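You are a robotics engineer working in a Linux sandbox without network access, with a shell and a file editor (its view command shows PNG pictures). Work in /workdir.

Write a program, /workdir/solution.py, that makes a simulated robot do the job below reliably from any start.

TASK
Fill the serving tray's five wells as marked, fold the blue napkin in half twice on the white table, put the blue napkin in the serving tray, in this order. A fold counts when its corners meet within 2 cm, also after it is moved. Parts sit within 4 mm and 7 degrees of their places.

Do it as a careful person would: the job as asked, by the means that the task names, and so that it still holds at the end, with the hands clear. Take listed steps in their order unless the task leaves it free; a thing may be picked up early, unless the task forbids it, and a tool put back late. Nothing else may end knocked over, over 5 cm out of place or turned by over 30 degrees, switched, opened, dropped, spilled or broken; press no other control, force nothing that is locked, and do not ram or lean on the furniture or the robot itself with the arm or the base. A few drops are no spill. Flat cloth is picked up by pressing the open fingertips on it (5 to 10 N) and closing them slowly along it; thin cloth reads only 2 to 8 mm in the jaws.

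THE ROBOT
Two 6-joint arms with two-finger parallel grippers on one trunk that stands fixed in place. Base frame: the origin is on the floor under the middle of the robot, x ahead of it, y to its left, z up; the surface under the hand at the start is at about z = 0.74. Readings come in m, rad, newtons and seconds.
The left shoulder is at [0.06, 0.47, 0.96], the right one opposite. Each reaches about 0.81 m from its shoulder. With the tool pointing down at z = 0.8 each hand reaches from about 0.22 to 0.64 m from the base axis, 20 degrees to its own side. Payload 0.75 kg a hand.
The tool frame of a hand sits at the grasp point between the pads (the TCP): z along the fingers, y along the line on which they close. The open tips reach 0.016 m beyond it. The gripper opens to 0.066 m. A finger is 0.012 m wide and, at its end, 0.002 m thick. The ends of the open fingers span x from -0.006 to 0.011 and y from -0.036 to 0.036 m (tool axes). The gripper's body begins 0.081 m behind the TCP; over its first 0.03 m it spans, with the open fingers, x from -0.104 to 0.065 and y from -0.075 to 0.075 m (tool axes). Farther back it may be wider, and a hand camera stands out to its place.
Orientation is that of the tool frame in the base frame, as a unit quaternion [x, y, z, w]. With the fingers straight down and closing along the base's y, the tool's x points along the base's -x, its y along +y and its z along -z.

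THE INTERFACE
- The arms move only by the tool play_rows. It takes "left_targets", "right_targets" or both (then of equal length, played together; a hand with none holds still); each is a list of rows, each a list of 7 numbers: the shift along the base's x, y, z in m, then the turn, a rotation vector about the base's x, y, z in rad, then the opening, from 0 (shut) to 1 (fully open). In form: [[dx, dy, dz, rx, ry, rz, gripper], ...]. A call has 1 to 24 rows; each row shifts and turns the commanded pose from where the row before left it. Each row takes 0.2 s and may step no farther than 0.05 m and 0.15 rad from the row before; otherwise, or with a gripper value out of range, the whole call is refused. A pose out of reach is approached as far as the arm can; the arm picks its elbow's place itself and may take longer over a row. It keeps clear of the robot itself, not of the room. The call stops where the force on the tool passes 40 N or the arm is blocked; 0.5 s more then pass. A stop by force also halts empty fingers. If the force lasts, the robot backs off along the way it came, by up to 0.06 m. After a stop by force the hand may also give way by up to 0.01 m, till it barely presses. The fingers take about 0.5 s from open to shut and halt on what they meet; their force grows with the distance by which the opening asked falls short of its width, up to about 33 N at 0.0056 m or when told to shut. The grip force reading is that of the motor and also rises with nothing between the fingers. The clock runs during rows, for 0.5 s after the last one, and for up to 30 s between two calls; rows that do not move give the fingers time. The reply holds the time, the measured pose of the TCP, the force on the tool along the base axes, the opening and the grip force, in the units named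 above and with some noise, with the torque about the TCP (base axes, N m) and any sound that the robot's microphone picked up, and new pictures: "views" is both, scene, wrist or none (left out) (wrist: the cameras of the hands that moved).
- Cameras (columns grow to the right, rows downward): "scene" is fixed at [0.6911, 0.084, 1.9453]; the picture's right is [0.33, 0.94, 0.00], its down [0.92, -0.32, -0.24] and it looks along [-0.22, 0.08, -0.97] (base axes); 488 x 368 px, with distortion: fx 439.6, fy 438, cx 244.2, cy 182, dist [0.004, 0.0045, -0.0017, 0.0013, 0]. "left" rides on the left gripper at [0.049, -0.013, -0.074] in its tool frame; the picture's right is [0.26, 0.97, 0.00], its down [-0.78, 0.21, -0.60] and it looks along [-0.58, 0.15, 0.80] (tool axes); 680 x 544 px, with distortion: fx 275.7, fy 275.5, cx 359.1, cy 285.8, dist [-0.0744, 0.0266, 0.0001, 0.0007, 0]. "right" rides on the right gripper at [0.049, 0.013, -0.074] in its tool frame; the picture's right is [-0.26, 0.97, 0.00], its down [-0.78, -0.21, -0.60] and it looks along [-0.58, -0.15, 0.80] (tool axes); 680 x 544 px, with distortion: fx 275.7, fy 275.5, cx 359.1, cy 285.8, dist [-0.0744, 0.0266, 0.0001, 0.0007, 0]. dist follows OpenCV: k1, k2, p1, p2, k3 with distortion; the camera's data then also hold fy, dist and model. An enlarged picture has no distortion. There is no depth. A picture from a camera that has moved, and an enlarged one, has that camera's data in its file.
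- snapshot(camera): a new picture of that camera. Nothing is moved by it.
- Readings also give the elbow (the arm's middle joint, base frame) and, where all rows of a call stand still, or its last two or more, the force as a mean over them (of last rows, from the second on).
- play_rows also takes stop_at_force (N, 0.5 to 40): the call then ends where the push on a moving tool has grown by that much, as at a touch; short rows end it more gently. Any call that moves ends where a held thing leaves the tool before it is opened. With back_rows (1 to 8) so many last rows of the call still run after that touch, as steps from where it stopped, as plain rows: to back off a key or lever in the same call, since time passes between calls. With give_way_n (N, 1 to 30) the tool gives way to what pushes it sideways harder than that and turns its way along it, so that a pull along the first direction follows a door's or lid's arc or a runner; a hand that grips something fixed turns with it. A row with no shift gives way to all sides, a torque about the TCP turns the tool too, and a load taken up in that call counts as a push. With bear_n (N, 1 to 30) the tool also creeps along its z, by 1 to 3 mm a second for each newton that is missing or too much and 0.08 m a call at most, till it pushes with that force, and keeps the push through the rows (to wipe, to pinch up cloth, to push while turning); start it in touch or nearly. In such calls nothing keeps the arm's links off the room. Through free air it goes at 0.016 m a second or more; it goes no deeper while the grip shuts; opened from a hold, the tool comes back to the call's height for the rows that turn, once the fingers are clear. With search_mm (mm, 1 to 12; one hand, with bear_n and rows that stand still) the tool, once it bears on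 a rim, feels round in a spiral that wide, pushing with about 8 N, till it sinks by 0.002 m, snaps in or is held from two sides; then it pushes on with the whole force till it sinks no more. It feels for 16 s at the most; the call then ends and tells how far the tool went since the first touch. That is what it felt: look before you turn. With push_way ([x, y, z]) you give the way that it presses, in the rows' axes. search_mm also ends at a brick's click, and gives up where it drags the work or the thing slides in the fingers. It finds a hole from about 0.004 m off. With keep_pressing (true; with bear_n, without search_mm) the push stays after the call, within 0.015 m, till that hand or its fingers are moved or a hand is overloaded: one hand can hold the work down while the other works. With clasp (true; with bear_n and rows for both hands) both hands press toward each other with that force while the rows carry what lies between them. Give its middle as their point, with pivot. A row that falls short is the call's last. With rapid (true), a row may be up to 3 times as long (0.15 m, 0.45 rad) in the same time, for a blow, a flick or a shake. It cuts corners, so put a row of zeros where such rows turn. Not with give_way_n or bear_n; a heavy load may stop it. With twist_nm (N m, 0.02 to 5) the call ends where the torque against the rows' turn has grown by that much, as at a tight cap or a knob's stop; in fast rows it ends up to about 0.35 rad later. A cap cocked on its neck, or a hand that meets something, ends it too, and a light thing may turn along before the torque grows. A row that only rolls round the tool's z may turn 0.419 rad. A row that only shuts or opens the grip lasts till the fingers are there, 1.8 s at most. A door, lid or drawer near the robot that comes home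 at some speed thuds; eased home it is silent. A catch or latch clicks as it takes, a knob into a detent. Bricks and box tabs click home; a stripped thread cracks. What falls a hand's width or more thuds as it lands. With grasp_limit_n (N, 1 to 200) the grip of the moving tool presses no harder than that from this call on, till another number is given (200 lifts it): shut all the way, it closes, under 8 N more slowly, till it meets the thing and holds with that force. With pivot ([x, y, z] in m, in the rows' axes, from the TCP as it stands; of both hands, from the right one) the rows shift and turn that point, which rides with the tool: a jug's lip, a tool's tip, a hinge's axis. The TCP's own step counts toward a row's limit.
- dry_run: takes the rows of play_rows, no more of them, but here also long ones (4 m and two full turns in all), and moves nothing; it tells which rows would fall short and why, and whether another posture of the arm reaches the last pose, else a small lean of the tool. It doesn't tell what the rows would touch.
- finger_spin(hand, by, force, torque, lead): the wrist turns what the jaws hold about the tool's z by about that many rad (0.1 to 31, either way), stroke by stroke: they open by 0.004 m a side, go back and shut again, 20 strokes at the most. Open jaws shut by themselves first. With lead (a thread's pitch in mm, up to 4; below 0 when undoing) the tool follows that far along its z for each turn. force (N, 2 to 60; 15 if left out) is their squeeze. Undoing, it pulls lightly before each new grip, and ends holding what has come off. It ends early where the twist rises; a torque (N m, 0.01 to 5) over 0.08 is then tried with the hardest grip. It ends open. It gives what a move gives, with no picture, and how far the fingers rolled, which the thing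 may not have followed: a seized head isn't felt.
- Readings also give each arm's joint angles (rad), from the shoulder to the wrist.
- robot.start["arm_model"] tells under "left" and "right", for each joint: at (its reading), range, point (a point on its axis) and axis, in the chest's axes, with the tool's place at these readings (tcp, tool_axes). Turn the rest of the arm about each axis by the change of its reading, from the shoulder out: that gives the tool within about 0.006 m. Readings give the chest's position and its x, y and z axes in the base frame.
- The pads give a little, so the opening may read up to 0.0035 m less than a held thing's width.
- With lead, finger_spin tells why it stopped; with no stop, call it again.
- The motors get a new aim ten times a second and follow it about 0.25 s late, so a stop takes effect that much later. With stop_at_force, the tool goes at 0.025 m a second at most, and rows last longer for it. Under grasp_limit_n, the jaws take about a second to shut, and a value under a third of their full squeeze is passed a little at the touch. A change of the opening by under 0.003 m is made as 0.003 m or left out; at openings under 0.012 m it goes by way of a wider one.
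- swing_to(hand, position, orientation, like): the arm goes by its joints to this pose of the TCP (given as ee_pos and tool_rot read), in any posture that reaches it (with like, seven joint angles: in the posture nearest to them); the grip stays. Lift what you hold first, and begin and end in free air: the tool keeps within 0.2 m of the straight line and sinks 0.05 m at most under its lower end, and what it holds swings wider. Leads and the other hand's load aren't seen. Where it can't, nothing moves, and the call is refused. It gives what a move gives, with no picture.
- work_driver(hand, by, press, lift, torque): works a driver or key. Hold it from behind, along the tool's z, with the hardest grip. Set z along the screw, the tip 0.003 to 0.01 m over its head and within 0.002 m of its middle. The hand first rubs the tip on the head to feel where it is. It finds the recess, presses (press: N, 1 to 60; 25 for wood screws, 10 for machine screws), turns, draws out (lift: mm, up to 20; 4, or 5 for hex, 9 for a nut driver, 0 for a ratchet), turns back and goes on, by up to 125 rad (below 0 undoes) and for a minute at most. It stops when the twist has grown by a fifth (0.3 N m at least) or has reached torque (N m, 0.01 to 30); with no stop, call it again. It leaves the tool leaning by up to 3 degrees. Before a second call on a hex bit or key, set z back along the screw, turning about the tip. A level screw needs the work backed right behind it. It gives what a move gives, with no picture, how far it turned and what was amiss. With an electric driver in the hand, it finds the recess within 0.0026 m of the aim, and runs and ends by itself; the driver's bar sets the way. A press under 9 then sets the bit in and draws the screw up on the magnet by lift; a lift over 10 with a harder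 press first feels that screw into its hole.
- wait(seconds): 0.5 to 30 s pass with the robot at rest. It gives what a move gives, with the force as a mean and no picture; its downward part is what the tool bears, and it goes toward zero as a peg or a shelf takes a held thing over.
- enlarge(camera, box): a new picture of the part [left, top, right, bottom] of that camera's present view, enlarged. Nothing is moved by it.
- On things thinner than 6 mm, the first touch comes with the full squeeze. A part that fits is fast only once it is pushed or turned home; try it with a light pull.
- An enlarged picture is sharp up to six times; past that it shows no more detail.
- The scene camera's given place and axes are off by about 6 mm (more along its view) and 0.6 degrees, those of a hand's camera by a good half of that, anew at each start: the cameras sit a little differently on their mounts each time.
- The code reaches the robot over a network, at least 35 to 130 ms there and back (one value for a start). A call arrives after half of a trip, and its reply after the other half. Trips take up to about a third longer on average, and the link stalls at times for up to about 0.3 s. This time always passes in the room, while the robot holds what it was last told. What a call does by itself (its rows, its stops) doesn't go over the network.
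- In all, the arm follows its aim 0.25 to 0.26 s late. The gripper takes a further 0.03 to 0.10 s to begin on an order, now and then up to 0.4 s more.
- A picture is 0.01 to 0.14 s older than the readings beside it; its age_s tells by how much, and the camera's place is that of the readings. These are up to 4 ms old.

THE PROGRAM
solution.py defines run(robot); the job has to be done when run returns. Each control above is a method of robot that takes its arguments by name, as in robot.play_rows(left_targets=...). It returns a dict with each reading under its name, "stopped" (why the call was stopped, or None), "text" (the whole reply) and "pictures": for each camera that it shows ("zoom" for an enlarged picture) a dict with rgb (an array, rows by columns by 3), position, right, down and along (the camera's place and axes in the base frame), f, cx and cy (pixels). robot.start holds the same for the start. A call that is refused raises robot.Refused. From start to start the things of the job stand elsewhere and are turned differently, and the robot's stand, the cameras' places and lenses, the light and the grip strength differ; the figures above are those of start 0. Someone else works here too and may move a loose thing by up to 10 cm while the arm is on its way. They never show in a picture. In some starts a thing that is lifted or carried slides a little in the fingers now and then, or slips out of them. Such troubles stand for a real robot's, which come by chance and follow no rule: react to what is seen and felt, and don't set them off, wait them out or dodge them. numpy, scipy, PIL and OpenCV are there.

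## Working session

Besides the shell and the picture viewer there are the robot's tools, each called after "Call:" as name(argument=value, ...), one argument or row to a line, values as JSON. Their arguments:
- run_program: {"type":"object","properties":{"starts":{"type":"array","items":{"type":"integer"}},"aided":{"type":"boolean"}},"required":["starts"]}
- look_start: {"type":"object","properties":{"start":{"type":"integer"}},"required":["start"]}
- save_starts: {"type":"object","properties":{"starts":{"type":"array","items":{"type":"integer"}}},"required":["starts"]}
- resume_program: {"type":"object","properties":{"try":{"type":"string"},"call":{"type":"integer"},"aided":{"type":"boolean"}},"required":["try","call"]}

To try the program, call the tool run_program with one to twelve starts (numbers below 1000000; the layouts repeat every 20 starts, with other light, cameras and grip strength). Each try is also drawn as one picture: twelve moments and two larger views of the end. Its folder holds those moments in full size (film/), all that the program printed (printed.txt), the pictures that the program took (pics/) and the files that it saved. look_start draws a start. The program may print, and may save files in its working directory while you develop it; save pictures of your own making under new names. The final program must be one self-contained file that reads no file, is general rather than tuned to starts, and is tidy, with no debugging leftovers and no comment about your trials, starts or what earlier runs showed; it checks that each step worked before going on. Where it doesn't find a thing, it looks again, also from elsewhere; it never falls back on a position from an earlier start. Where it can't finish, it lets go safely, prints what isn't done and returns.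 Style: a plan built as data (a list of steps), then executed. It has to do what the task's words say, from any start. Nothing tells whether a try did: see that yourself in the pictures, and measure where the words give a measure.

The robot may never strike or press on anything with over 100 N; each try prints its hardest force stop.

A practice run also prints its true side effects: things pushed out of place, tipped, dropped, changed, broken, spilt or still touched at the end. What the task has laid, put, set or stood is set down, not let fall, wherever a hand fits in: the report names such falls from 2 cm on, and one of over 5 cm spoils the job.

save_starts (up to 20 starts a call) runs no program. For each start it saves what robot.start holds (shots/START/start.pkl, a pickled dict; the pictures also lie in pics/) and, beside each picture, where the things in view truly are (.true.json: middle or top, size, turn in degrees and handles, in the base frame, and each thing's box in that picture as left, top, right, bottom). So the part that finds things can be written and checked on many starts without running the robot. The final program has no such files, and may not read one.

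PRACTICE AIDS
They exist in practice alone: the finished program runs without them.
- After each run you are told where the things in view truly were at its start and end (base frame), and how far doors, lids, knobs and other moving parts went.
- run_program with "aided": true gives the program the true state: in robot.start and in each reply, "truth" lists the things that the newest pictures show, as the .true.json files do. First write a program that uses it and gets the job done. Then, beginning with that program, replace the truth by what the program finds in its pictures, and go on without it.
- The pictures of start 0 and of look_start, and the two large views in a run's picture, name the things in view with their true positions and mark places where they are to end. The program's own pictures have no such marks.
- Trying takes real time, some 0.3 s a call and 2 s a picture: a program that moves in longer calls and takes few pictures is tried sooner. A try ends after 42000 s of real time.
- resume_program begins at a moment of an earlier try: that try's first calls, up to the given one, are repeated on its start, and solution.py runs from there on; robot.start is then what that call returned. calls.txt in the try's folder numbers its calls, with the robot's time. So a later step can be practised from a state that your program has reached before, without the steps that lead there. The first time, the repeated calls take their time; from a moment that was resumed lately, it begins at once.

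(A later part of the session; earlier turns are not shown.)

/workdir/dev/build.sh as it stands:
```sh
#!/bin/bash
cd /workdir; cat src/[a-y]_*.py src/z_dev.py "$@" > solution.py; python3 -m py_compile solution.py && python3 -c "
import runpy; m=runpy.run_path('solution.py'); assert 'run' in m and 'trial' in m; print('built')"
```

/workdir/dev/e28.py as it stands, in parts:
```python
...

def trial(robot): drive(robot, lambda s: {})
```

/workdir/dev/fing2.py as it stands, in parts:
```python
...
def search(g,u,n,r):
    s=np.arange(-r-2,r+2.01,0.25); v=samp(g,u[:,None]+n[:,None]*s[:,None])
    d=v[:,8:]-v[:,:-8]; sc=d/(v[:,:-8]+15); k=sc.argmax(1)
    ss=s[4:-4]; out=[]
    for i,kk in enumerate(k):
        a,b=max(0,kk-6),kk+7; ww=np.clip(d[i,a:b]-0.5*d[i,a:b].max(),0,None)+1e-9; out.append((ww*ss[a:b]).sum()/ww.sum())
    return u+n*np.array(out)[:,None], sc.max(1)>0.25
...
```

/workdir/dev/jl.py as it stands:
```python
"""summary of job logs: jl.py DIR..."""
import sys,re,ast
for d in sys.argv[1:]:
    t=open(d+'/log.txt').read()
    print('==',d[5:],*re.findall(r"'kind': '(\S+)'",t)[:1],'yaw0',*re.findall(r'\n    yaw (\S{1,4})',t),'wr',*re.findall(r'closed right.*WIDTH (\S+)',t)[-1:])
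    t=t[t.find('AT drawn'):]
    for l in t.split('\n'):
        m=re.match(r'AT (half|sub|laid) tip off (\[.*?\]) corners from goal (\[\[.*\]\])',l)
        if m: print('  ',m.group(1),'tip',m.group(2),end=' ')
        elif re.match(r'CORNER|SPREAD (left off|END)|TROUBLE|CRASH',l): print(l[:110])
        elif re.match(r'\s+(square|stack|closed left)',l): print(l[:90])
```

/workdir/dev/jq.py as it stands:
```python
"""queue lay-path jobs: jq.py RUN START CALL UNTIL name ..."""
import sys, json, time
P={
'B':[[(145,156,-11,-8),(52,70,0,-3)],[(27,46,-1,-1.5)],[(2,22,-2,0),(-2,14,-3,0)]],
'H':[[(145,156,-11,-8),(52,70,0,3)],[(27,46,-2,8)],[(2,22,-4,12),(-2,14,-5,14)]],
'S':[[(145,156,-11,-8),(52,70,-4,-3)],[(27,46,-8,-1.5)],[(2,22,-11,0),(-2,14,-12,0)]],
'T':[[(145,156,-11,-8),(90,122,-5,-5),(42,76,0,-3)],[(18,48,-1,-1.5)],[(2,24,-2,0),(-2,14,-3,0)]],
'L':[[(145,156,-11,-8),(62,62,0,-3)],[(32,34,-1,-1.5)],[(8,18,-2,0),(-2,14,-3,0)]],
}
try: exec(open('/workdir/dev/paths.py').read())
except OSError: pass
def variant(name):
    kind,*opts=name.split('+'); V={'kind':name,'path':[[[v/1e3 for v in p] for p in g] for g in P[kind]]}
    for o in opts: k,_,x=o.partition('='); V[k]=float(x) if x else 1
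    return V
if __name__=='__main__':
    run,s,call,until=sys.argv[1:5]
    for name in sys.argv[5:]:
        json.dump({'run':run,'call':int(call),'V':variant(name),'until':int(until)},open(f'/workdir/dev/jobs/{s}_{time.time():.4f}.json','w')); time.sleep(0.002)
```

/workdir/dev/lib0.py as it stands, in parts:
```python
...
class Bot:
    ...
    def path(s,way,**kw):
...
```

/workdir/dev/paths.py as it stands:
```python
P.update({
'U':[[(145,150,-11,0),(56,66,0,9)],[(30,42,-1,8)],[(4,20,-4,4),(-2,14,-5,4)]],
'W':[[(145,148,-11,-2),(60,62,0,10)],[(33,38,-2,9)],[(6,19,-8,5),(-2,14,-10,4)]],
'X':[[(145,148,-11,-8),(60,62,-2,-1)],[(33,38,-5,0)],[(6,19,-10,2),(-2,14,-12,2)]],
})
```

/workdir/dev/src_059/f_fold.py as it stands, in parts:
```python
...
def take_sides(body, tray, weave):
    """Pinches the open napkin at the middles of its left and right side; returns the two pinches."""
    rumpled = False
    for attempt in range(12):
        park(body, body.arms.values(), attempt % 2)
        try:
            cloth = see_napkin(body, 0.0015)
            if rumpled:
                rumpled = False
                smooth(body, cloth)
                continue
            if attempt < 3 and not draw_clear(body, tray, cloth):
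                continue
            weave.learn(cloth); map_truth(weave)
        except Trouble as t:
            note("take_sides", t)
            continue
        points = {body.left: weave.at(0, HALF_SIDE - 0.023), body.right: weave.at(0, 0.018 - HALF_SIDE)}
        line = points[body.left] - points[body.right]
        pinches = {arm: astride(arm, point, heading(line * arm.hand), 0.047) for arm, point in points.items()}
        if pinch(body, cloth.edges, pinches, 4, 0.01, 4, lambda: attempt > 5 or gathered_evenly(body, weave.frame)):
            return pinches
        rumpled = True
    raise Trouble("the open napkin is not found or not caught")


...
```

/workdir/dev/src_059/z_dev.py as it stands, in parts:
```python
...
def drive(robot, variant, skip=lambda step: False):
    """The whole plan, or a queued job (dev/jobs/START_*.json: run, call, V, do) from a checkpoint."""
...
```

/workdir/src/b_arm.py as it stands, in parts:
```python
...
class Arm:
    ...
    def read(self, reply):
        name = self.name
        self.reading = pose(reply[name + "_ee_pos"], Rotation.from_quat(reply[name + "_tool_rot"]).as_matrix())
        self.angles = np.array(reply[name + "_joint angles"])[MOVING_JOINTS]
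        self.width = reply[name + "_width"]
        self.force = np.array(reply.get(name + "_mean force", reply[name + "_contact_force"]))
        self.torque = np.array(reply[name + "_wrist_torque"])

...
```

```bash
cd /workdir && sed -i 's/points = {body.left: weave.at(0, HALF_SIDE - 0.023), body.right: weave.at(0, 0.018 - HALF_SIDE)}/points = {body.left: weave.at(V["lx"], HALF_SIDE - 0.023), body.right: weave.at(0, 0.018 - HALF_SIDE)}/' src/f_fold.py && echo '{"nips": [[0.032,0.0],[0.033,0.0],[0.037,0.0],[0.042,0.0]], "lx": 0}' > dev/V.json && cat >> dev/paths.py <<'E'
P['M']=[[(145,152,-11,-4),(55,67,0,6)],[(29,43,-1.5,8)],[(3,21,-4,8),(-2,14,-5,9)]]
E
python3 - <<'E'
import sys; sys.path.insert(0,'dev')
t=open('/workdir/dev/e28.py').read()
t=t[:t.index('def trial')]
t+='''def trial(robot):
    import runpy
    variant = runpy.run_path("/workdir/dev/jq.py")["variant"]
    drive(robot, lambda s: variant(["B", "H", "M"][s % 3] + ["+lx=-0.004", "+lx=-0.008"][s % 2]))
'''
open('/workdir/dev/e29.py','w').write(t)
E
dev/build.sh dev/e29.py && cat dev/fake.py | head -30
```

```text
built
"""kinematic stand-in for the robot: checks code paths, reach and clearances"""
import sys, numpy as np, offl, util, cv2
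class Fake:
    class Refused(Exception): pass
    def __init__(s, S, n, zooms=()):
        s.S = S; s.start = offl.start(n); s.arms = {h: S.Arm(h, s.start) for h in S.HANDS}; s.cmd = {h: a.command for h, a in s.arms.items()}; s.w = {h: 0.066 for h in S.HANDS}; s.t = 0; s.zooms = list(zooms); s.n = 0; s.wr = {h: 1 for h in S.HANDS}; s.q = {}
    def reply(s, pictures={}):
        r = dict(t=s.t, text="", stopped=None, pictures=pictures)
        for h, a in s.arms.items():
            q = s.q[h] = a.angles_for(s.cmd[h], s.wr[h]); r.update({h + "_ee_pos": s.cmd[h][:3, 3], h + "_tool_rot": s.S.Rotation.from_matrix(s.cmd[h][:3, :3]).as_quat(), h + "_joint angles": np.insert(q, 2, 0), h + "_width": max(s.w[h], 0.002), h + "_contact_force": [0, 0, 0], h + "_wrist_torque": [0, 0, 0]})
        return r
    def play_rows(s, views=None, bear_n=None, **k):
        S = s.S; s.n += 1; warn = {}
        n = max(len(k.get(h + "_targets", [])) for h in S.HANDS); assert 1 <= n <= 24
        for i in range(n):
            for h, a in s.arms.items():
                if h + "_targets" not in k: continue
                row = np.array(k[h + "_targets"][i]); assert np.linalg.norm(row[:3]) <= 0.05 and np.linalg.norm(row[3:6]) <= 0.15
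                s.cmd[h] = t = S.nudged(s.cmd[h], row[:6]); s.w[h] = row[6] * 0.066
                tips = S.apply(t, S.TIP + np.array([[0, -0.5, 0], [0, 0.5, 0]]) * s.w[h])
                if bear_n: s.cmd[h] = t = S.raised(t, max(-0.004, 0.741 - tips[:, 2].min()))
                p = S.apply(t, S.HAND_POINTS[:500]); s.wr[h] = min((1, -1), key=lambda x: abs(a.angles_for(t, x) - s.q.get(h, a.angles)).max()); q = a.angles_for(t, s.wr[h]); jump = abs(q - s.q.get(h, q)).max(); s.q[h] = q
                for name, bad in (("span", a.span(t) - S.LONGEST_SPAN), ("joints", max((a.limits[:, 0] + 0.08 - q).max(), (q - a.limits[:, 1] + 0.08).max())), ("plate", np.minimum(0.192 - p[:, 0], 0.84 - p[:, 2]).max()), ("table", 0.745 - p[:, 2].min()), ("jump", jump - 0.6), ("singular", 0.15 - abs(q[4]))):
                    if bad > 0: warn[h, name] = max(warn.get((h, name), 0), round(bad, 3))
            c = S.box_distance(S.apply(S.inverse(s.cmd['left']) @ s.cmd['right'], S.HAND_POINTS), S.HAND_BOXES)
            if c < 0.045: warn["hands"] = min(warn.get("hands", 1), round(c, 3))
        s.t += 0.5 + 0.2 * n
        if warn: print("WARN call", s.n, warn)
        return s.reply({h: s.start["pictures"][h] for h in S.HANDS})
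    def swing_to(s, hand, position, orientation, like):
```

Call:
run_program(
  starts=[240,241,242,243,244,245,246,248,249,250,251,253],
  aided=true,
)

```text
start 240: the program ran to its end; ended at 330 s after 172 calls; force stops 0; side effects: none; picture: runs/067_start240/film.png
truly, at the start (base frame, m): serving tray middle [0.568, 0.34, 0.756], turned 86.0 degrees; juice glass middle [0.585, 0.424, 0.786], turned 86.0 degrees; green dip pot middle [0.676, 0.372, 0.769], turned 86.0 degrees; yellow butter pot middle [0.668, 0.272, 0.767], turned 86.0 degrees; white salt shaker middle [0.571, 0.245, 0.773], turned 86.0 degrees; black pepper shaker middle [0.578, 0.329, 0.773], turned 86.0 degrees; blue napkin middle [0.445, -0.02, 0.74], its own corners [[0.261, 0.169, 0.741], [0.259, -0.194, 0.741], [0.62, -0.203, 0.741], [0.622, 0.161, 0.741]], 100% lying open; white table top [0.52, 0.13, 0.74], turned -90.0 degrees; serving tray top [0.61, 0.337, 0.746], turned 86.0 degrees
truly, at the end (base frame, m): serving tray middle [0.57, 0.337, 0.756], turned 86.0 degrees; juice glass middle [0.436, 0.233, 0.798], turned 62.0 degrees; green dip pot middle [0.438, 0.303, 0.781], turned 52.0 degrees; yellow butter pot middle [0.444, 0.365, 0.779], turned 130.0 degrees; white salt shaker middle [0.449, 0.419, 0.785], turned 110.0 degrees; black pepper shaker middle [0.451, 0.466, 0.785], turned 100.0 degrees; blue napkin middle [0.614, 0.334, 0.749], its own corners [[0.708, 0.256, 0.749], [0.704, 0.251, 0.747], [0.703, 0.247, 0.747], [0.7, 0.255, 0.748]], 26% lying open; white table top [0.52, 0.13, 0.74], turned -90.0 degrees; serving tray top [0.611, 0.334, 0.746], turned 86.0 degrees; yellow screw cap middle [0.28, -0.493, 0.757], turned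 0.0 degrees; blue screw cap middle [0.28, -0.558, 0.757], turned 0.0 degrees; red screw cap middle [0.28, -0.428, 0.757], turned 0.0 degrees; white dripper middle [0.355, -0.501, 0.76], turned 0.0 degrees; green screw cap middle [0.28, -0.623, 0.757], turned 0.0 degrees; white dripper middle [0.355, -0.549, 0.76], turned 0.0 degrees; white dripper middle [0.355, -0.453, 0.76], turned 0.0 degrees

start 241: the program ran to its end; ended at 285 s after 157 calls; force stops 0; side effects: none; picture: runs/067_start241/film.png
truly, at the start (base frame, m): serving tray middle [0.503, 0.396, 0.756], turned -98.0 degrees; juice glass middle [0.481, 0.313, 0.786], turned -98.0 degrees; green dip pot middle [0.393, 0.371, 0.769], turned -98.0 degrees; yellow butter pot middle [0.407, 0.47, 0.767], turned -98.0 degrees; white salt shaker middle [0.506, 0.492, 0.773], turned -98.0 degrees; black pepper shaker middle [0.494, 0.407, 0.773], turned -98.0 degrees; blue napkin middle [0.485, -0.081, 0.74], its own corners [[0.329, 0.131, 0.741], [0.28, -0.227, 0.741], [0.633, -0.286, 0.741], [0.685, 0.074, 0.741]], 100% lying open; white table top [0.52, 0.13, 0.74], turned -90.0 degrees; serving tray top [0.462, 0.402, 0.746], turned -98.0 degrees
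truly, at the end (base frame, m): serving tray middle [0.503, 0.396, 0.756], turned -98.0 degrees; juice glass middle [0.646, 0.49, 0.798], turned -88.0 degrees; green dip pot middle [0.636, 0.422, 0.781], turned 36.0 degrees; yellow butter pot middle [0.628, 0.359, 0.779], turned -110.0 degrees; white salt shaker middle [0.618, 0.307, 0.785], turned -109.0 degrees; black pepper shaker middle [0.612, 0.26, 0.785], turned -108.0 degrees; blue napkin middle [0.458, 0.392, 0.749], its own corners [[0.527, 0.291, 0.747], [0.542, 0.324, 0.747], [0.544, 0.301, 0.747], [0.538, 0.292, 0.748]], 28% lying open; white table top [0.52, 0.13, 0.74], turned -90.0 degrees; serving tray top [0.462, 0.402, 0.746], turned -98.0 degrees; yellow screw cap middle [0.28, -0.493, 0.757], turned 0.0 degrees; blue screw cap middle [0.28, -0.558, 0.757], turned 0.0 degrees; red screw cap middle [0.28, -0.428, 0.757], turned 0.0 degrees; white dripper middle [0.355, -0.501, 0.76], turned 0.0 degrees; white dripper middle [0.355, -0.549, 0.76], turned 0.0 degrees; green screw cap middle [0.28, -0.623, 0.757], turned 0.0 degrees; white dripper middle [0.355, -0.453, 0.76], turned 0.0 degrees

start 242: the program ran to its end; ended at 590 s after 307 calls; force stops 3, the hardest at 40 N; side effects: none; picture: runs/067_start242/film.png
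truly, at the start (base frame, m): serving tray middle [0.565, 0.343, 0.756], turned -88.0 degrees; juice glass middle [0.557, 0.258, 0.786], turned -88.0 degrees; green dip pot middle [0.461, 0.3, 0.769], turned -88.0 degrees; yellow butter pot middle [0.458, 0.4, 0.767], turned -88.0 degrees; white salt shaker middle [0.552, 0.438, 0.773], turned -88.0 degrees; black pepper shaker middle [0.554, 0.353, 0.773], turned -88.0 degrees; blue napkin middle [0.442, -0.074, 0.74], its own corners [[0.27, 0.125, 0.741], [0.247, -0.237, 0.741], [0.606, -0.266, 0.741], [0.628, 0.096, 0.741]], 100% lying open; white table top [0.52, 0.13, 0.74], turned -90.0 degrees; serving tray top [0.523, 0.342, 0.746], turned -88.0 degrees
truly, at the end (base frame, m): serving tray middle [0.565, 0.343, 0.756], turned -88.0 degrees; juice glass middle [0.69, 0.459, 0.798], turned -87.0 degrees; green dip pot middle [0.692, 0.391, 0.781], turned 91.0 degrees; yellow butter pot middle [0.694, 0.328, 0.779], turned -76.0 degrees; white salt shaker middle [0.695, 0.275, 0.785], turned -103.0 degrees; black pepper shaker middle [0.695, 0.226, 0.785], turned -60.0 degrees; blue napkin middle [0.515, 0.348, 0.749], its own corners [[0.604, 0.255, 0.747], [0.604, 0.269, 0.747], [0.602, 0.267, 0.747], [0.592, 0.255, 0.747]], 26% lying open; white table top [0.52, 0.13, 0.74], turned -90.0 degrees; serving tray top [0.523, 0.342, 0.746], turned -88.0 degrees; yellow screw cap middle [0.28, -0.493, 0.757], turned 0.0 degrees; blue screw cap middle [0.28, -0.558, 0.757], turned 0.0 degrees; red screw cap middle [0.28, -0.428, 0.757], turned 0.0 degrees; white dripper middle [0.355, -0.501, 0.76], turned 0.0 degrees; white dripper middle [0.355, -0.453, 0.76], turned 0.0 degrees; green screw cap middle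 [0.28, -0.623, 0.757], turned 0.0 degrees; white dripper middle [0.355, -0.549, 0.76], turned 0.0 degrees
Trying again: the butter pot or the tray has moved.
Trying again: the dip pot or the tray has moved.
Trying again: the dip pot or the tray has moved.
Trying again: the pepper shaker is caught on the rim.
Trying again: the juice glass is caught on the rim.

start 243: the program ran to its end; ended at 297 s after 163 calls; force stops 0; side effects: none; picture: runs/067_start243/film.png
truly, at the start (base frame, m): serving tray middle [0.558, 0.372, 0.756], turned -77.0 degrees; juice glass middle [0.567, 0.287, 0.786], turned -77.0 degrees; green dip pot middle [0.464, 0.31, 0.769], turned -77.0 degrees; yellow butter pot middle [0.442, 0.408, 0.767], turned -77.0 degrees; white salt shaker middle [0.527, 0.463, 0.773], turned -77.0 degrees; black pepper shaker middle [0.546, 0.38, 0.773], turned -77.0 degrees; blue napkin middle [0.495, -0.02, 0.74], its own corners [[0.311, 0.169, 0.741], [0.309, -0.194, 0.741], [0.67, -0.203, 0.741], [0.672, 0.161, 0.741]], 100% lying open; white table top [0.57, 0.13, 0.74], turned -90.0 degrees; serving tray top [0.517, 0.363, 0.746], turned -77.0 degrees
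truly, at the end (base frame, m): serving tray middle [0.558, 0.372, 0.756], turned -77.0 degrees; juice glass middle [0.657, 0.51, 0.798], turned -53.0 degrees; green dip pot middle [0.673, 0.442, 0.781], turned -68.0 degrees; yellow butter pot middle [0.686, 0.38, 0.779], turned 44.0 degrees; white salt shaker middle [0.697, 0.329, 0.785], turned -105.0 degrees; black pepper shaker middle [0.708, 0.283, 0.785], turned -78.0 degrees; blue napkin middle [0.509, 0.36, 0.75], its own corners [[0.596, 0.272, 0.747], [0.616, 0.319, 0.747], [0.62, 0.3, 0.747], [0.616, 0.295, 0.747]], 28% lying open; white table top [0.57, 0.13, 0.74], turned -90.0 degrees; serving tray top [0.517, 0.363, 0.746], turned -77.0 degrees; yellow screw cap middle [0.33, -0.493, 0.757], turned 0.0 degrees; red screw cap middle [0.33, -0.428, 0.757], turned 0.0 degrees; blue screw cap middle [0.33, -0.558, 0.757], turned 0.0 degrees; white dripper middle [0.405, -0.501, 0.76], turned 0.0 degrees; green screw cap middle [0.33, -0.623, 0.757], turned 0.0 degrees; white dripper middle [0.405, -0.549, 0.76], turned 0.0 degrees; dripper stand middle [0.405, -0.525, 0.748], turned -90.0 degrees

start 244: the program ran to its end; ended at 342 s after 192 calls; force stops 0; side effects: none; picture: runs/067_start244/film.png
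truly, at the start (base frame, m): serving tray middle [0.465, 0.354, 0.756], turned -94.0 degrees; juice glass middle [0.45, 0.27, 0.786], turned -94.0 degrees; green dip pot middle [0.358, 0.321, 0.769], turned -94.0 degrees; yellow butter pot middle [0.364, 0.421, 0.767], turned -94.0 degrees; white salt shaker middle [0.461, 0.45, 0.773], turned -94.0 degrees; black pepper shaker middle [0.456, 0.365, 0.773], turned -94.0 degrees; blue napkin middle [0.477, -0.009, 0.74], its own corners [[0.269, 0.152, 0.741], [0.318, -0.206, 0.741], [0.675, -0.165, 0.741], [0.626, 0.194, 0.741]], 100% lying open; white table top [0.57, 0.13, 0.74], turned -90.0 degrees; serving tray top [0.424, 0.357, 0.746], turned -94.0 degrees
truly, at the end (base frame, m): serving tray middle [0.465, 0.354, 0.756], turned -94.0 degrees; juice glass middle [0.599, 0.458, 0.798], turned -70.0 degrees; green dip pot middle [0.596, 0.389, 0.781], turned -117.0 degrees; yellow butter pot middle [0.593, 0.326, 0.779], turned -93.0 degrees; white salt shaker middle [0.587, 0.274, 0.785], turned -105.0 degrees; black pepper shaker middle [0.587, 0.224, 0.785], turned -106.0 degrees; blue napkin middle [0.417, 0.35, 0.749], its own corners [[0.499, 0.258, 0.747], [0.494, 0.257, 0.747], [0.494, 0.255, 0.748], [0.487, 0.255, 0.749]], 26% lying open; white table top [0.57, 0.13, 0.74], turned -90.0 degrees; serving tray top [0.424, 0.357, 0.746], turned -94.0 degrees; yellow screw cap middle [0.33, -0.493, 0.757], turned 0.0 degrees; blue screw cap middle [0.33, -0.558, 0.757], turned 0.0 degrees; red screw cap middle [0.33, -0.428, 0.757], turned 0.0 degrees; green screw cap middle [0.33, -0.623, 0.757], turned 0.0 degrees; white dripper middle [0.405, -0.501, 0.76], turned 0.0 degrees; white dripper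 middle [0.405, -0.549, 0.76], turned 0.0 degrees; dripper stand middle [0.405, -0.525, 0.748], turned -90.0 degrees
Trying again: the pepper shaker or the tray has moved.

start 245: the program ran to its end; ended at 275 s after 145 calls; force stops 0; side effects: none; picture: runs/067_start245/film.png
truly, at the start (base frame, m): serving tray middle [0.476, 0.392, 0.756], turned 81.0 degrees; juice glass middle [0.499, 0.475, 0.786], turned 81.0 degrees; green dip pot middle [0.586, 0.416, 0.769], turned 81.0 degrees; yellow butter pot middle [0.57, 0.317, 0.767], turned 81.0 degrees; white salt shaker middle [0.471, 0.297, 0.773], turned 81.0 degrees; black pepper shaker middle [0.484, 0.381, 0.773], turned 81.0 degrees; blue napkin middle [0.479, -0.053, 0.74], its own corners [[0.296, 0.136, 0.741], [0.293, -0.227, 0.741], [0.653, -0.236, 0.741], [0.656, 0.127, 0.741]], 100% lying open; white table top [0.57, 0.13, 0.74], turned -90.0 degrees; serving tray top [0.517, 0.386, 0.746], turned 81.0 degrees
truly, at the end (base frame, m): serving tray middle [0.476, 0.392, 0.756], turned 81.0 degrees; juice glass middle [0.332, 0.301, 0.798], turned 45.0 degrees; green dip pot middle [0.342, 0.37, 0.781], turned 81.0 degrees; yellow butter pot middle [0.353, 0.432, 0.779], turned 94.0 degrees; white salt shaker middle [0.361, 0.483, 0.785], turned 118.0 degrees; black pepper shaker middle [0.368, 0.531, 0.785], turned 118.0 degrees; blue napkin middle [0.513, 0.372, 0.749], its own corners [[0.572, 0.266, 0.748], [0.594, 0.298, 0.747], [0.593, 0.277, 0.747], [0.583, 0.262, 0.75]], 28% lying open; white table top [0.57, 0.13, 0.74], turned -90.0 degrees; serving tray top [0.517, 0.386, 0.746], turned 81.0 degrees; yellow screw cap middle [0.33, -0.493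, 0.757], turned 0.0 degrees; blue screw cap middle [0.33, -0.558, 0.757], turned 0.0 degrees; red screw cap middle [0.33, -0.428, 0.757], turned 0.0 degrees; green screw cap middle [0.33, -0.623, 0.757], turned 0.0 degrees; white dripper middle [0.405, -0.501, 0.76], turned 0.0 degrees; white dripper middle [0.405, -0.549, 0.76], turned 0.0 degrees; white dripper middle [0.405, -0.453, 0.76], turned 0.0 degrees

start 246: the program ran to its end; ended at 302 s after 169 calls; force stops 0; side effects: none; picture: runs/067_start246/film.png
truly, at the start (base frame, m): serving tray middle [0.495, 0.377, 0.756], turned -93.0 degrees; juice glass middle [0.481, 0.293, 0.786], turned -93.0 degrees; green dip pot middle [0.388, 0.342, 0.769], turned -93.0 degrees; yellow butter pot middle [0.392, 0.442, 0.767], turned -93.0 degrees; white salt shaker middle [0.489, 0.472, 0.773], turned -93.0 degrees; black pepper shaker middle [0.485, 0.387, 0.773], turned -93.0 degrees; blue napkin middle [0.468, 0.057, 0.741], its own corners [[0.271, 0.231, 0.741], [0.298, -0.131, 0.741], [0.656, -0.11, 0.741], [0.628, 0.22, 0.777]], 100% lying open; white table top [0.52, 0.18, 0.74], turned -90.0 degrees; serving tray top [0.453, 0.379, 0.746], turned -93.0 degrees; red screw cap middle [0.28, -0.378, 0.757], turned 0.0 degrees
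truly, at the end (base frame, m): serving tray middle [0.495, 0.377, 0.756], turned -93.0 degrees; juice glass middle [0.628, 0.482, 0.798], turned -69.0 degrees; green dip pot middle [0.624, 0.413, 0.781], turned -116.0 degrees; yellow butter pot middle [0.622, 0.351, 0.779], turned -95.0 degrees; white salt shaker middle [0.62, 0.298, 0.785], turned -105.0 degrees; black pepper shaker middle [0.616, 0.251, 0.785], turned -115.0 degrees; blue napkin middle [0.448, 0.373, 0.749], its own corners [[0.537, 0.284, 0.747], [0.53, 0.282, 0.747], [0.529, 0.282, 0.748], [0.523, 0.284, 0.749]], 27% lying open; white table top [0.52, 0.18, 0.74], turned -90.0 degrees; serving tray top [0.453, 0.379, 0.746], turned -93.0 degrees; blue screw cap middle [0.28, -0.508, 0.757], turned 0.0 degrees; yellow screw cap middle [0.28, -0.443, 0.757], turned 0.0 degrees; green screw cap middle [0.28, -0.573, 0.757], turned 0.0 degrees; white dripper middle [0.355, -0.499, 0.76], turned 0.0 degrees; white dripper middle [0.355, -0.547, 0.76], turned 0.0 degrees; white dripper middle [0.355, -0.451, 0.76], turned 0.0 degrees; red screw cap middle [0.28, -0.378, 0.757], turned 0.0 degrees

start 248: the program ran to its end; ended at 550 s after 275 calls; force stops 0; side effects: none; picture: runs/067_start248/film.png
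truly, at the start (base frame, m): serving tray middle [0.453, 0.354, 0.756], turned -94.0 degrees; juice glass middle [0.437, 0.27, 0.786], turned -94.0 degrees; green dip pot middle [0.346, 0.321, 0.769], turned -94.0 degrees; yellow butter pot middle [0.352, 0.421, 0.767], turned -94.0 degrees; white salt shaker middle [0.449, 0.45, 0.773], turned -94.0 degrees; black pepper shaker middle [0.444, 0.365, 0.773], turned -94.0 degrees; blue napkin middle [0.424, -0.084, 0.74], its own corners [[0.265, 0.126, 0.741], [0.219, -0.234, 0.741], [0.575, -0.287, 0.741], [0.621, 0.074, 0.741]], 100% lying open; white table top [0.52, 0.08, 0.74], turned -90.0 degrees; serving tray top [0.412, 0.357, 0.746], turned -94.0 degrees
truly, at the end (base frame, m): serving tray middle [0.453, 0.354, 0.756], turned -94.0 degrees; juice glass middle [0.589, 0.457, 0.798], turned -76.0 degrees; green dip pot middle [0.582, 0.388, 0.781], turned -52.0 degrees; yellow butter pot middle [0.58, 0.325, 0.779], turned -93.0 degrees; white salt shaker middle [0.574, 0.274, 0.785], turned -107.0 degrees; black pepper shaker middle [0.572, 0.226, 0.785], turned 31.0 degrees; blue napkin middle [0.405, 0.356, 0.75], its own corners [[0.456, 0.246, 0.747], [0.488, 0.281, 0.747], [0.489, 0.261, 0.747], [0.482, 0.256, 0.747]], 28% lying open; white table top [0.52, 0.08, 0.74], turned -90.0 degrees; serving tray top [0.412, 0.357, 0.746], turned -94.0 degrees; red screw cap middle [0.28, -0.478, 0.757], turned 0.0 degrees; yellow screw cap middle [0.28, -0.543, 0.757], turned 0.0 degrees; blue screw cap middle [0.28, -0.608, 0.757], turned 0.0 degrees; white dripper middle [0.355, -0.503, 0.76], turned 0.0 degrees; white dripper middle [0.355, -0.551, 0.76], turned 0.0 degrees; white dripper middle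 [0.355, -0.599, 0.76], turned 0.0 degrees; dripper stand middle [0.355, -0.575, 0.748], turned -90.0 degrees
Trying again: the dip pot or the tray has moved.
Trying again: the dip pot or the tray has moved.
Trying again: the pepper shaker or the tray has moved.
Trying again: an arm was stopped on its way (stopped in row 6 (left hand): the held thing left the tool; the commanded pose is now the measured one).
The pepper shaker has fallen over.
Trying again: the juice glass or the tray has moved.

start 249: the program ran to its end; ended at 486 s after 275 calls; force stops 0; side effects: none; picture: runs/067_start249/film.png
truly, at the start (base frame, m): serving tray middle [0.446, 0.347, 0.756], turned -91.0 degrees; juice glass middle [0.434, 0.262, 0.786], turned -91.0 degrees; green dip pot middle [0.34, 0.309, 0.769], turned -91.0 degrees; yellow butter pot middle [0.342, 0.409, 0.767], turned -91.0 degrees; white salt shaker middle [0.438, 0.442, 0.773], turned -91.0 degrees; black pepper shaker middle [0.436, 0.357, 0.773], turned -91.0 degrees; blue napkin middle [0.462, -0.107, 0.74], its own corners [[0.293, 0.095, 0.741], [0.264, -0.267, 0.741], [0.623, -0.302, 0.741], [0.651, 0.06, 0.741]], 100% lying open; white table top [0.52, 0.08, 0.74], turned -90.0 degrees; serving tray top [0.405, 0.348, 0.746], turned -91.0 degrees
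truly, at the end (base frame, m): serving tray middle [0.447, 0.347, 0.756], turned -91.0 degrees; juice glass middle [0.579, 0.456, 0.798], turned -68.0 degrees; green dip pot middle [0.578, 0.387, 0.781], turned 37.0 degrees; yellow butter pot middle [0.575, 0.324, 0.779], turned -89.0 degrees; white salt shaker middle [0.575, 0.27, 0.785], turned -110.0 degrees; black pepper shaker middle [0.573, 0.223, 0.785], turned -91.0 degrees; blue napkin middle [0.395, 0.35, 0.75], its own corners [[0.449, 0.249, 0.749], [0.476, 0.266, 0.747], [0.473, 0.247, 0.747], [0.469, 0.254, 0.753]], 27% lying open; white table top [0.52, 0.08, 0.74], turned -90.0 degrees; serving tray top [0.406, 0.348, 0.746], turned -91.0 degrees; red screw cap middle [0.28, -0.478, 0.757], turned 0.0 degrees; yellow screw cap middle [0.28, -0.543, 0.757], turned 0.0 degrees; white dripper middle [0.355, -0.503, 0.76], turned 0.0 degrees; white dripper middle [0.355, -0.551, 0.76], turned 0.0 degrees; blue screw cap middle [0.28, -0.608, 0.757], turned 0.0 degrees; white dripper middle [0.355, -0.599, 0.76], turned 0.0 degrees; dripper stand middle [0.355, -0.575, 0.748], turned -90.0 degrees
Trying again: the dip pot or the tray has moved.
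Trying again: the dip pot or the tray has moved.
Trying again: the salt shaker is caught on the rim.
Trying again: the salt shaker is caught on the rim.

start 250: the program ran to its end; ended at 414 s after 229 calls; force stops 0; side effects: none; picture: runs/067_start250/film.png
truly, at the start (base frame, m): serving tray middle [0.608, 0.373, 0.756], turned -12.0 degrees; juice glass middle [0.69, 0.347, 0.786], turned -12.0 degrees; green dip pot middle [0.627, 0.263, 0.769], turned -12.0 degrees; yellow butter pot middle [0.529, 0.283, 0.767], turned -12.0 degrees; white salt shaker middle [0.513, 0.383, 0.773], turned -12.0 degrees; black pepper shaker middle [0.597, 0.366, 0.773], turned -12.0 degrees; blue napkin middle [0.506, -0.069, 0.74], its own corners [[0.336, 0.132, 0.741], [0.309, -0.229, 0.741], [0.667, -0.263, 0.741], [0.695, 0.099, 0.741]], 100% lying open; white table top [0.57, 0.13, 0.74], turned -90.0 degrees; serving tray top [0.6, 0.333, 0.746], turned -12.0 degrees
truly, at the end (base frame, m): serving tray middle [0.609, 0.374, 0.756], turned -12.0 degrees; juice glass middle [0.525, 0.523, 0.798], turned -2.0 degrees; green dip pot middle [0.593, 0.507, 0.781], turned 0.0 degrees; yellow butter pot middle [0.655, 0.496, 0.779], turned 95.0 degrees; white salt shaker middle [0.707, 0.483, 0.785], turned 34.0 degrees; black pepper shaker middle [0.752, 0.476, 0.785], turned -20.0 degrees; blue napkin middle [0.601, 0.321, 0.749], its own corners [[0.68, 0.227, 0.747], [0.674, 0.221, 0.747], [0.671, 0.218, 0.747], [0.667, 0.228, 0.749]], 27% lying open; white table top [0.57, 0.13, 0.74], turned -90.0 degrees; serving tray top [0.601, 0.333, 0.746], turned -12.0 degrees; yellow screw cap middle [0.33, -0.493, 0.757], turned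 0.0 degrees; blue screw cap middle [0.33, -0.558, 0.757], turned 0.0 degrees; red screw cap middle [0.33, -0.428, 0.757], turned 0.0 degrees; green screw cap middle [0.33, -0.623, 0.757], turned 0.0 degrees; white dripper middle [0.405, -0.501, 0.76], turned 0.0 degrees; white dripper middle [0.405, -0.549, 0.76], turned 0.0 degrees; white dripper middle [0.405, -0.453, 0.76], turned 0.0 degrees
Trying again: the dip pot is caught on the rim.
Trying again: the pepper shaker is caught on the rim.

start 251: the program ran to its end; ended at 351 s after 188 calls; force stops 0; side effects: none; picture: runs/067_start251/film.png
truly, at the start (base frame, m): serving tray middle [0.527, 0.384, 0.756], turned 85.0 degrees; juice glass middle [0.544, 0.468, 0.786], turned 85.0 degrees; green dip pot middle [0.635, 0.415, 0.769], turned 85.0 degrees; yellow butter pot middle [0.627, 0.316, 0.767], turned 85.0 degrees; white salt shaker middle [0.529, 0.289, 0.773], turned 85.0 degrees; black pepper shaker middle [0.536, 0.373, 0.773], turned 85.0 degrees; blue napkin middle [0.467, -0.003, 0.74], its own corners [[0.259, 0.158, 0.741], [0.308, -0.202, 0.741], [0.665, -0.159, 0.741], [0.616, 0.201, 0.741]], 100% lying open; white table top [0.52, 0.18, 0.74], turned -90.0 degrees; serving tray top [0.569, 0.381, 0.746], turned 85.0 degrees; red screw cap middle [0.28, -0.378, 0.757], turned 0.0 degrees
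truly, at the end (base frame, m): serving tray middle [0.527, 0.384, 0.756], turned 85.0 degrees; juice glass middle [0.389, 0.284, 0.798], turned 15.0 degrees; green dip pot middle [0.396, 0.351, 0.781], turned 50.0 degrees; yellow butter pot middle [0.401, 0.415, 0.779], turned 99.0 degrees; white salt shaker middle [0.406, 0.466, 0.785], turned 109.0 degrees; black pepper shaker middle [0.409, 0.515, 0.785], turned 111.0 degrees; blue napkin middle [0.562, 0.384, 0.751], its own corners [[0.618, 0.285, 0.748], [0.653, 0.305, 0.747], [0.648, 0.284, 0.747], [0.634, 0.294, 0.749]], 27% lying open; white table top [0.52, 0.18, 0.74], turned -90.0 degrees; serving tray top [0.569, 0.381, 0.746], turned 85.0 degrees; blue screw cap middle [0.28, -0.508, 0.757], turned 0.0 degrees; yellow screw cap middle [0.28, -0.443, 0.757], turned 0.0 degrees; green screw cap middle [0.28, -0.573, 0.757], turned 0.0 degrees; white dripper middle [0.355, -0.499, 0.76], turned 0.0 degrees; white dripper middle [0.355, -0.547, 0.76], turned 0.0 degrees; white dripper middle [0.355, -0.451, 0.76], turned 0.0 degrees; red screw cap middle [0.28, -0.378, 0.757], turned 0.0 degrees
Trying again: the juice glass or the tray has moved.

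start 253: the program ran to its end; ended at 576 s after 305 calls; force stops 0; side effects: none; picture: runs/067_start253/film.png
truly, at the start (base frame, m): serving tray middle [0.611, 0.399, 0.756], turned 2.0 degrees; juice glass middle [0.696, 0.392, 0.786], turned 2.0 degrees; green dip pot middle [0.655, 0.296, 0.769], turned 2.0 degrees; yellow butter pot middle [0.555, 0.292, 0.767], turned 2.0 degrees; white salt shaker middle [0.516, 0.385, 0.773], turned 2.0 degrees; black pepper shaker middle [0.601, 0.388, 0.773], turned 2.0 degrees; blue napkin middle [0.434, -0.015, 0.74], its own corners [[0.254, 0.178, 0.741], [0.245, -0.185, 0.741], [0.605, -0.201, 0.741], [0.614, 0.162, 0.741]], 100% lying open; white table top [0.52, 0.18, 0.74], turned -90.0 degrees; serving tray top [0.612, 0.357, 0.746], turned 2.0 degrees; red screw cap middle [0.28, -0.378, 0.757], turned 0.0 degrees
truly, at the end (base frame, m): serving tray middle [0.602, 0.403, 0.756], turned 4.0 degrees; juice glass middle [0.48, 0.523, 0.798], turned 15.0 degrees; green dip pot middle [0.548, 0.528, 0.781], turned 15.0 degrees; yellow butter pot middle [0.611, 0.533, 0.779], turned 25.0 degrees; white salt shaker middle [0.665, 0.537, 0.785], turned 26.0 degrees; black pepper shaker middle [0.712, 0.539, 0.785], turned 13.0 degrees; blue napkin middle [0.611, 0.356, 0.749], its own corners [[0.71, 0.285, 0.748], [0.714, 0.319, 0.747], [0.72, 0.298, 0.747], [0.72, 0.283, 0.747]], 28% lying open; white table top [0.52, 0.18, 0.74], turned -90.0 degrees; serving tray top [0.605, 0.362, 0.746], turned 4.0 degrees; blue screw cap middle [0.28, -0.508, 0.757], turned 0.0 degrees; yellow screw cap middle [0.28, -0.443, 0.757], turned 0.0 degrees; green screw cap middle [0.28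, -0.573, 0.757], turned 0.0 degrees; white dripper middle [0.355, -0.499, 0.76], turned 0.0 degrees; white dripper middle [0.355, -0.451, 0.76], turned 0.0 degrees; white dripper middle [0.355, -0.547, 0.76], turned 0.0 degrees; red screw cap middle [0.28, -0.378, 0.757], turned 0.0 degrees
Trying again: an arm was stopped on its way (stopped in row 5 (left hand): the held thing left the tool; the commanded pose is now the measured one).
The pepper shaker has fallen over.
The pepper shaker has fallen over.
Trying again: the pepper shaker is caught on the rim.
Trying again: the pepper shaker is caught on the rim.
Trying again: the pepper shaker or the tray has moved.
```

```bash
cd /workdir && for d in runs/067_start*; do echo -n "${d#runs/067_start} $(grep -o "'kind': '[^']*'" $d/log.txt | head -1 | cut -c9-): "; grep -h "SPREAD fold1" $d/log.txt | tail -1 | cut -c18-85;  grep -h "SPREAD left off\|SPREAD END" $d/log.txt | cut -c8-85 | sed 's/^/      /'; grep -h "closed left" $d/log.txt | tail -1 | sed 's/.*WIDTH/      w/'; done
```

```text
240 'B+lx=-0.004': [[2, 365, 1], [0, 2, 1], [0, -2, 2], [-11, 361, 2]] at [526, -323] t
      left off 9 [[5, -3, 2], [0, 2, 1], [0, -2, 2], [-4, -4, 2]] at [555, -67] top 
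      END 11 [[5, 7, 9], [0, 2, 7], [0, -2, 7], [-4, 6, 8]] at [704, 261] top 0.771 
      w 8.4
241 'H+lx=-0.008': [[-25, 373, 1], [-1, 11, 1], [1, -11, 1], [-8, 354, 1]] at [525, -27
      left off 55 [[-26, -38, 1], [-2, 11, 1], [2, -11, 1], [-5, -21, 3]] at [555, -
      END 37 [[-16, -22, 7], [-1, 12, 7], [1, -12, 7], [-5, -21, 8]] at [546, 326] t
      w 8.6
242 'M+lx=-0.004': [[5, 369, 1], [1, 3, 1], [-1, -3, 1], [-9, 363, 2]] at [543, -324] t
      left off 35 [[-4, -28, 1], [1, 2, 1], [-1, -2, 1], [-15, -29, 1]] at [575, -75
      END 19 [[1, -13, 7], [1, 1, 7], [-1, -1, 7], [-11, -13, 7]] at [617, 269] top 
      w 3.6
243 'B+lx=-0.008': [[-30, 373, 1], [0, 11, 1], [0, -11, 1], [-11, 355, 1]] at [518, -32
      left off 57 [[-24, -43, 1], [-3, 10, 1], [3, -10, 1], [-3, -23, 1]] at [564, -
      END 52 [[-22, -38, 7], [-2, 10, 7], [2, -10, 7], [-2, -15, 7]] at [610, 302] t
      w 10.3
244 'H+lx=-0.004': [[4, 368, 1], [1, 3, 1], [-1, -3, 1], [-10, 363, 2]] at [522, -300] 
      left off 14 [[4, -8, 8], [1, 3, 1], [-1, -3, 1], [-6, -9, 2]] at [544, -76] to
      END 13 [[5, 2, 7], [0, 1, 7], [0, -1, 8], [-7, -1, 9]] at [494, 257] top 0.77 
      w 10.3
245 'M+lx=-0.008': [[-30, 374, 1], [-1, 10, 1], [1, -10, 1], [-6, 355, 1]] at [522, -26
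      left off 72 [[-25, 43, 3], [-2, 10, 1], [2, -10, 1], [-12, -25, 23]] at [556, 
      END 39 [[-22, -22, 8], [1, 11, 7], [-1, -11, 7], [-11, -26, 10]] at [587, 304]
      w 10.5
246 'B+lx=-0.004': [[4, 367, 1], [1, 2, 1], [-1, -2, 1], [-18, 364, 2]] at [525, -284] 
      left off 14 [[6, -3, 2], [1, 2, 1], [-1, -2, 1], [-9, -5, 2]] at [543, -87] to
      END 14 [[8, 2, 7], [1, 0, 7], [-1, 0, 8], [-7, 2, 9]] at [531, 286] top 0.769 
      w 10.4
248 'M+lx=-0.004': [[-32, 374, 1], [-1, 11, 1], [1, -11, 1], [-6, 355, 1]] at [527, -28
      left off 59 [[-27, -43, 1], [-2, 10, 1], [2, -10, 1], [-1, -24, 1]] at [549, -
      END 48 [[-33, -25, 7], [0, 10, 7], [0, -10, 7], [-7, -15, 7]] at [493, 279] to
      w 10.2
249 'B+lx=-0.008': [[-31, 374, 1], [0, 11, 1], [0, -11, 1], [-8, 355, 1]] at [517, -314
      left off 46 [[-23, -30, 1], [-1, 11, 1], [1, -11, 1], [-5, -16, 8]] at [561, -
      END 32 [[-26, -7, 9], [2, 10, 7], [-2, -10, 7], [-6, -3, 13]] at [464, 257] to
      w 3.8
250 'H+lx=-0.004': [[2, 366, 1], [0, 2, 1], [0, -2, 1], [-10, 360, 2]] at [526, -279] t
      left off 14 [[5, -9, 2], [1, 2, 1], [-1, -2, 1], [-7, -11, 2]] at [552, -65] t
      END 13 [[7, 8, 7], [1, 2, 7], [-1, -2, 7], [-6, 9, 9]] at [685, 235] top 0.771
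      w 10.8
251 'M+lx=-0.008': [[-30, 371, 1], [1, 11, 1], [-1, -11, 1], [-9, 353, 1]] at [522, -28
      left off 43 [[-25, -24, 1], [0, 11, 1], [0, -11, 1], [-7, -13, 2]] at [563, -6
      END 41 [[-33, -9, 8], [3, 11, 7], [-3, -11, 7], [-17, 0, 9]] at [651, 294] top
      w 2.8
253 'H+lx=-0.008': [[-31, 373, 1], [0, 11, 1], [0, -11, 0], [-8, 355, 1]] at [523, -286
      left off 58 [[-21, -44, 1], [-2, 10, 1], [2, -10, 1], [1, -27, 1]] at [557, -5
      END 37 [[-7, -24, 8], [-3, 11, 7], [3, -11, 7], [3, -26, 7]] at [717, 298] top
      w 9.2
```

```bash
cd /workdir && python3 dev/jl.py runs/067_start24[0246] runs/067_start250 | cut -c1-130; sed -n '/STEP fold the napkin in half again/,/STEP lay the/p' runs/067_start242/log.txt | grep -v "^\[" | cut -c1-170
```

```text
== 067_start240 B+lx=-0.004 yaw0 5.08 wr 4.0
   half tip [-44, 89, 69] CORNER seen [0, 1] true [0, 2] turn 0
   sub tip [-44, 66, 45] CORNER seen [0, 1] true [0, 2] turn 0
   laid tip [-42, 34, 13] CORNER seen [1, -1] true [0, 0] turn 1
SPREAD left off 9 [[5, -3, 2], [0, 2, 1], [0, -2, 2], [-4, -4, 2]] at [555, -67] top 0.767 0.27
    square [185, 184]
    square [185, 183]
    stack [461, 10] [185, 183] 7.305782072109909
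    closed left [3.3 1.3 3. ] [ 0.1 -0.6 -0.3] WIDTH 8.4
    square [181, 185]
SPREAD END 11 [[5, 7, 9], [0, 2, 7], [0, -2, 7], [-4, 6, 8]] at [704, 261] top 0.771 0.26
== 067_start242 M+lx=-0.004 yaw0 7.20 wr 1.9
   half tip [-48, 92, 65] CORNER seen [1, 1] true [1, 3] turn 1
   sub tip [-47, 65, 43] CORNER seen [1, 1] true [1, 3] turn 1
   laid tip [-47, 33, 12] CORNER seen [0, -5] true [1, -2] turn 2
SPREAD left off 35 [[-4, -28, 1], [1, 2, 1], [-1, -2, 1], [-15, -29, 1]] at [575, -75] top 0.763 0.27
    square [186, 190]
    square [186, 190]
    stack [474, -21] [186, 190] 10.05433898658225
    closed left [4.  0.5 3. ] [-0.2 -0.2 -0.1] WIDTH 3.6
    square [180, 182]
SPREAD END 19 [[1, -13, 7], [1, 1, 7], [-1, -1, 7], [-11, -13, 7]] at [617, 269] top 0.771 0.26
== 067_start244 H+lx=-0.004 yaw0 2.00 wr 1.9
   half tip [-47, 90, 70] CORNER seen [1, 1] true [0, 3] turn 0
   sub tip [-46, 63, 44] CORNER seen [1, 1] true [0, 3] turn 0
   laid tip [-47, 35, 13] CORNER seen [1, 1] true [0, 3] turn 0
SPREAD left off 14 [[4, -8, 8], [1, 3, 1], [-1, -3, 1], [-6, -9, 2]] at [544, -76] top 0.766 0.26
    square [186, 183]
    square [186, 183]
    stack [454, 3] [186, 183] 2.8421305061015163
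    closed left [2.8 0.3 3.3] [-0.1 -0.2 -0.2] WIDTH 10.3
    square [184, 186]
SPREAD END 13 [[5, 2, 7], [0, 1, 7], [0, -1, 8], [-7, -1, 9]] at [494, 257] top 0.77 0.26
== 067_start246 B+lx=-0.004 yaw0 1.03 wr 1.4
   half tip [-48, 89, 69] CORNER seen [1, 0] true [0, 1] turn 0
   sub tip [-45, 64, 44] CORNER seen [1, 0] true [0, 1] turn 0
   laid tip [-47, 35, 12] CORNER seen [1, 0] true [0, 0] turn 0
SPREAD left off 14 [[6, -3, 2], [1, 2, 1], [-1, -2, 1], [-9, -5, 2]] at [543, -87] top 0.765 0.27
    square [187, 186]
    square [187, 185]
    stack [453, -6] [187, 185] 3.6214755809674806
    closed left [3.2 0.6 4.8] [-0.1 -0.8 -0.4] WIDTH 10.4
    square [184, 185]
SPREAD END 14 [[8, 2, 7], [1, 0, 7], [-1, 0, 8], [-7, 2, 9]] at [531, 286] top 0.769 0.27
== 067_start250 H+lx=-0.004 yaw0 5.59 wr 1.8
   half tip [-43, 88, 70] CORNER seen [2, 1] true [0, 2] turn 0
   sub tip [-43, 64, 45] CORNER seen [2, 1] true [0, 2] turn 0
   laid tip [-43, 34, 13] CORNER seen [3, 4] true [3, 8] turn 7
SPREAD left off 14 [[5, -9, 2], [1, 2, 1], [-1, -2, 1], [-7, -11, 2]] at [552, -65] top 0.765 0.26
    square [187, 178]
    square [187, 178]
    stack [447, -5] [187, 178] 12.96448110134417
    closed left [1.9 2.2 4.5] [0.  0.1 0.2] WIDTH 10.8
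    square [185, 184]
SPREAD END 13 [[7, 8, 7], [1, 2, 7], [-1, -2, 7], [-6, 9, 9]] at [685, 235] top 0.771 0.27
STEP fold the napkin in half again 254
    held [44, 30, -9]
AT seen tip off [-44, -29, 9] corners from goal [[2, 0, 22], [3, -361, 1], [2, -366, 1], [-8, -8, 24]] top 0.768 w 1.9
    bearings right 119 0.94 1.1 [-0.3  0.3  1.2  1.5  3.   5.7] [0. 0. 0.]
    pressed right [-0.6  0.4  1.6] [-0.2  0.   0. ]
    closed right [-0.3 15.1  3.1] [ 1.  -1.4  1.2] WIDTH 1.9
    NAPKIN closed [[527, 45, 761], [517, -305, 741], [515, -310, 741], [518, 36, 764]] 0.769 0.49 d03 d12 d01 d23 d02 d13 13 5 351 347 356 342
    hands 49 [-107, 8, -2] [-111.  -38.  -15.] [-90.  24. 109.]
    test lift 1.9
    hands 52 [-100, -17, -5] [-116.  -39.   -9.] [-70.  25.  91.]
    hands 54 [-101, -13, -12] [-126.  -54.   -5.] [-36.  55.  51.]
AT drawn tip off [-49, 219, 188] corners from goal [[0, 246, 198], [3, 5, 1], [0, -1, 1], [-11, 237, 204]] top 0.946 w 1.8
    yaw 7.207589394187054 0.08636738602769099
    hands 55 [-102, -32, 0] [-118.  -35.   -1.] [-71.  17.  83.]
AT half tip off [-48, 92, 65] corners from goal [[-7, 126, 71], [3, 5, 1], [0, 0, 1], [-14, 113, 82]] top 0.824 w 1.8
CORNER seen [1, 1] true [1, 3] turn 1
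    hands 49 [-105, -22, 9] [-119.  -34.    2.] [-88.  15.  99.]
AT sub tip off [-47, 65, 43] corners from goal [[-9, 101, 47], [3, 5, 1], [0, 0, 1], [-13, 87, 58]] top 0.802 w 1.8
CORNER seen [1, 1] true [1, 3] turn 1
    hands 47 [-105, -21, 8] [-122.  -34.    7.] [-116.   14.  126.]
AT laid tip off [-47, 33, 12] corners from goal [[-3, 62, 21], [2, 1, 1], [1, -5, 1], [-12, 47, 34]] top 0.774 w 1.8
CORNER seen [0, -5] true [1, -2] turn 2
    NAPKIN opened [[547, -10, 762], [560, -70, 741], [559, -76, 741], [540, -26, 774]] 0.774 0.25 d03 d12 d01 d23 d02 d13 21 6 65 63 70 59
    NAPKIN opened [[551, -16, 762], [561, -70, 741], [560, -76, 741], [537, -23, 765]] 0.778 0.25 d03 d12 d01 d23 d02 d13 16 6 59 63 64 58
SPREAD left off 35 [[-4, -28, 1], [1, 2, 1], [-1, -2, 1], [-15, -29, 1]] at [575, -75] top 0.763 0.27
    square [186, 190]
STEP lay the napkin in the tray 285
```

```bash
cd /workdir && sed -i 's/    drive(robot, lambda s: variant(.*/    drive(robot, lambda s: variant("H" + ["+lx=0.007", "+lx=0.003", "+lx=0.003", "+lx=0.003"][s % 4]))/' dev/e29.py && dev/build.sh dev/e29.py && cat > dev/b.py <<'E'
"""batch summary: b.py RUN..."""
import sys,re,glob,ast
for run in sys.argv[1:]:
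  for d in sorted(glob.glob(f'/workdir/runs/{run}_start*'),key=lambda x:int(x.split('start')[-1])):
    t=open(d+'/log.txt').read(); s=d.split('start')[-1]
    def sp(tag):
        m=re.findall(r'SPREAD '+tag+r' (\d+) (\[\[.*?\]\])',t)
        if not m: return '-'
        c=ast.literal_eval(m[-1][1]); return f"{m[-1][0]:>3} ({c[0][0]:3d},{c[0][1]:3d} {c[3][0]:3d},{c[3][1]:3d} |{c[1][1]})"
    k=re.search(r"'kind': '(\S+)'",t); w=re.findall(r'closed left.*WIDTH (\S+)',t[t.rfind('STEP lay the'):])
    turn=re.findall(r'CORNER.* turn (\S+)',t)
    print(s,k and k.group(1),'f1',sp('fold1')[4:],'turn',*turn[-1:],'rest',sp('left off'),'w',*w,'END',sp('END'),*re.findall(r'TROUBLE.*|CRASH.*',t))
E
```

```text
built
```

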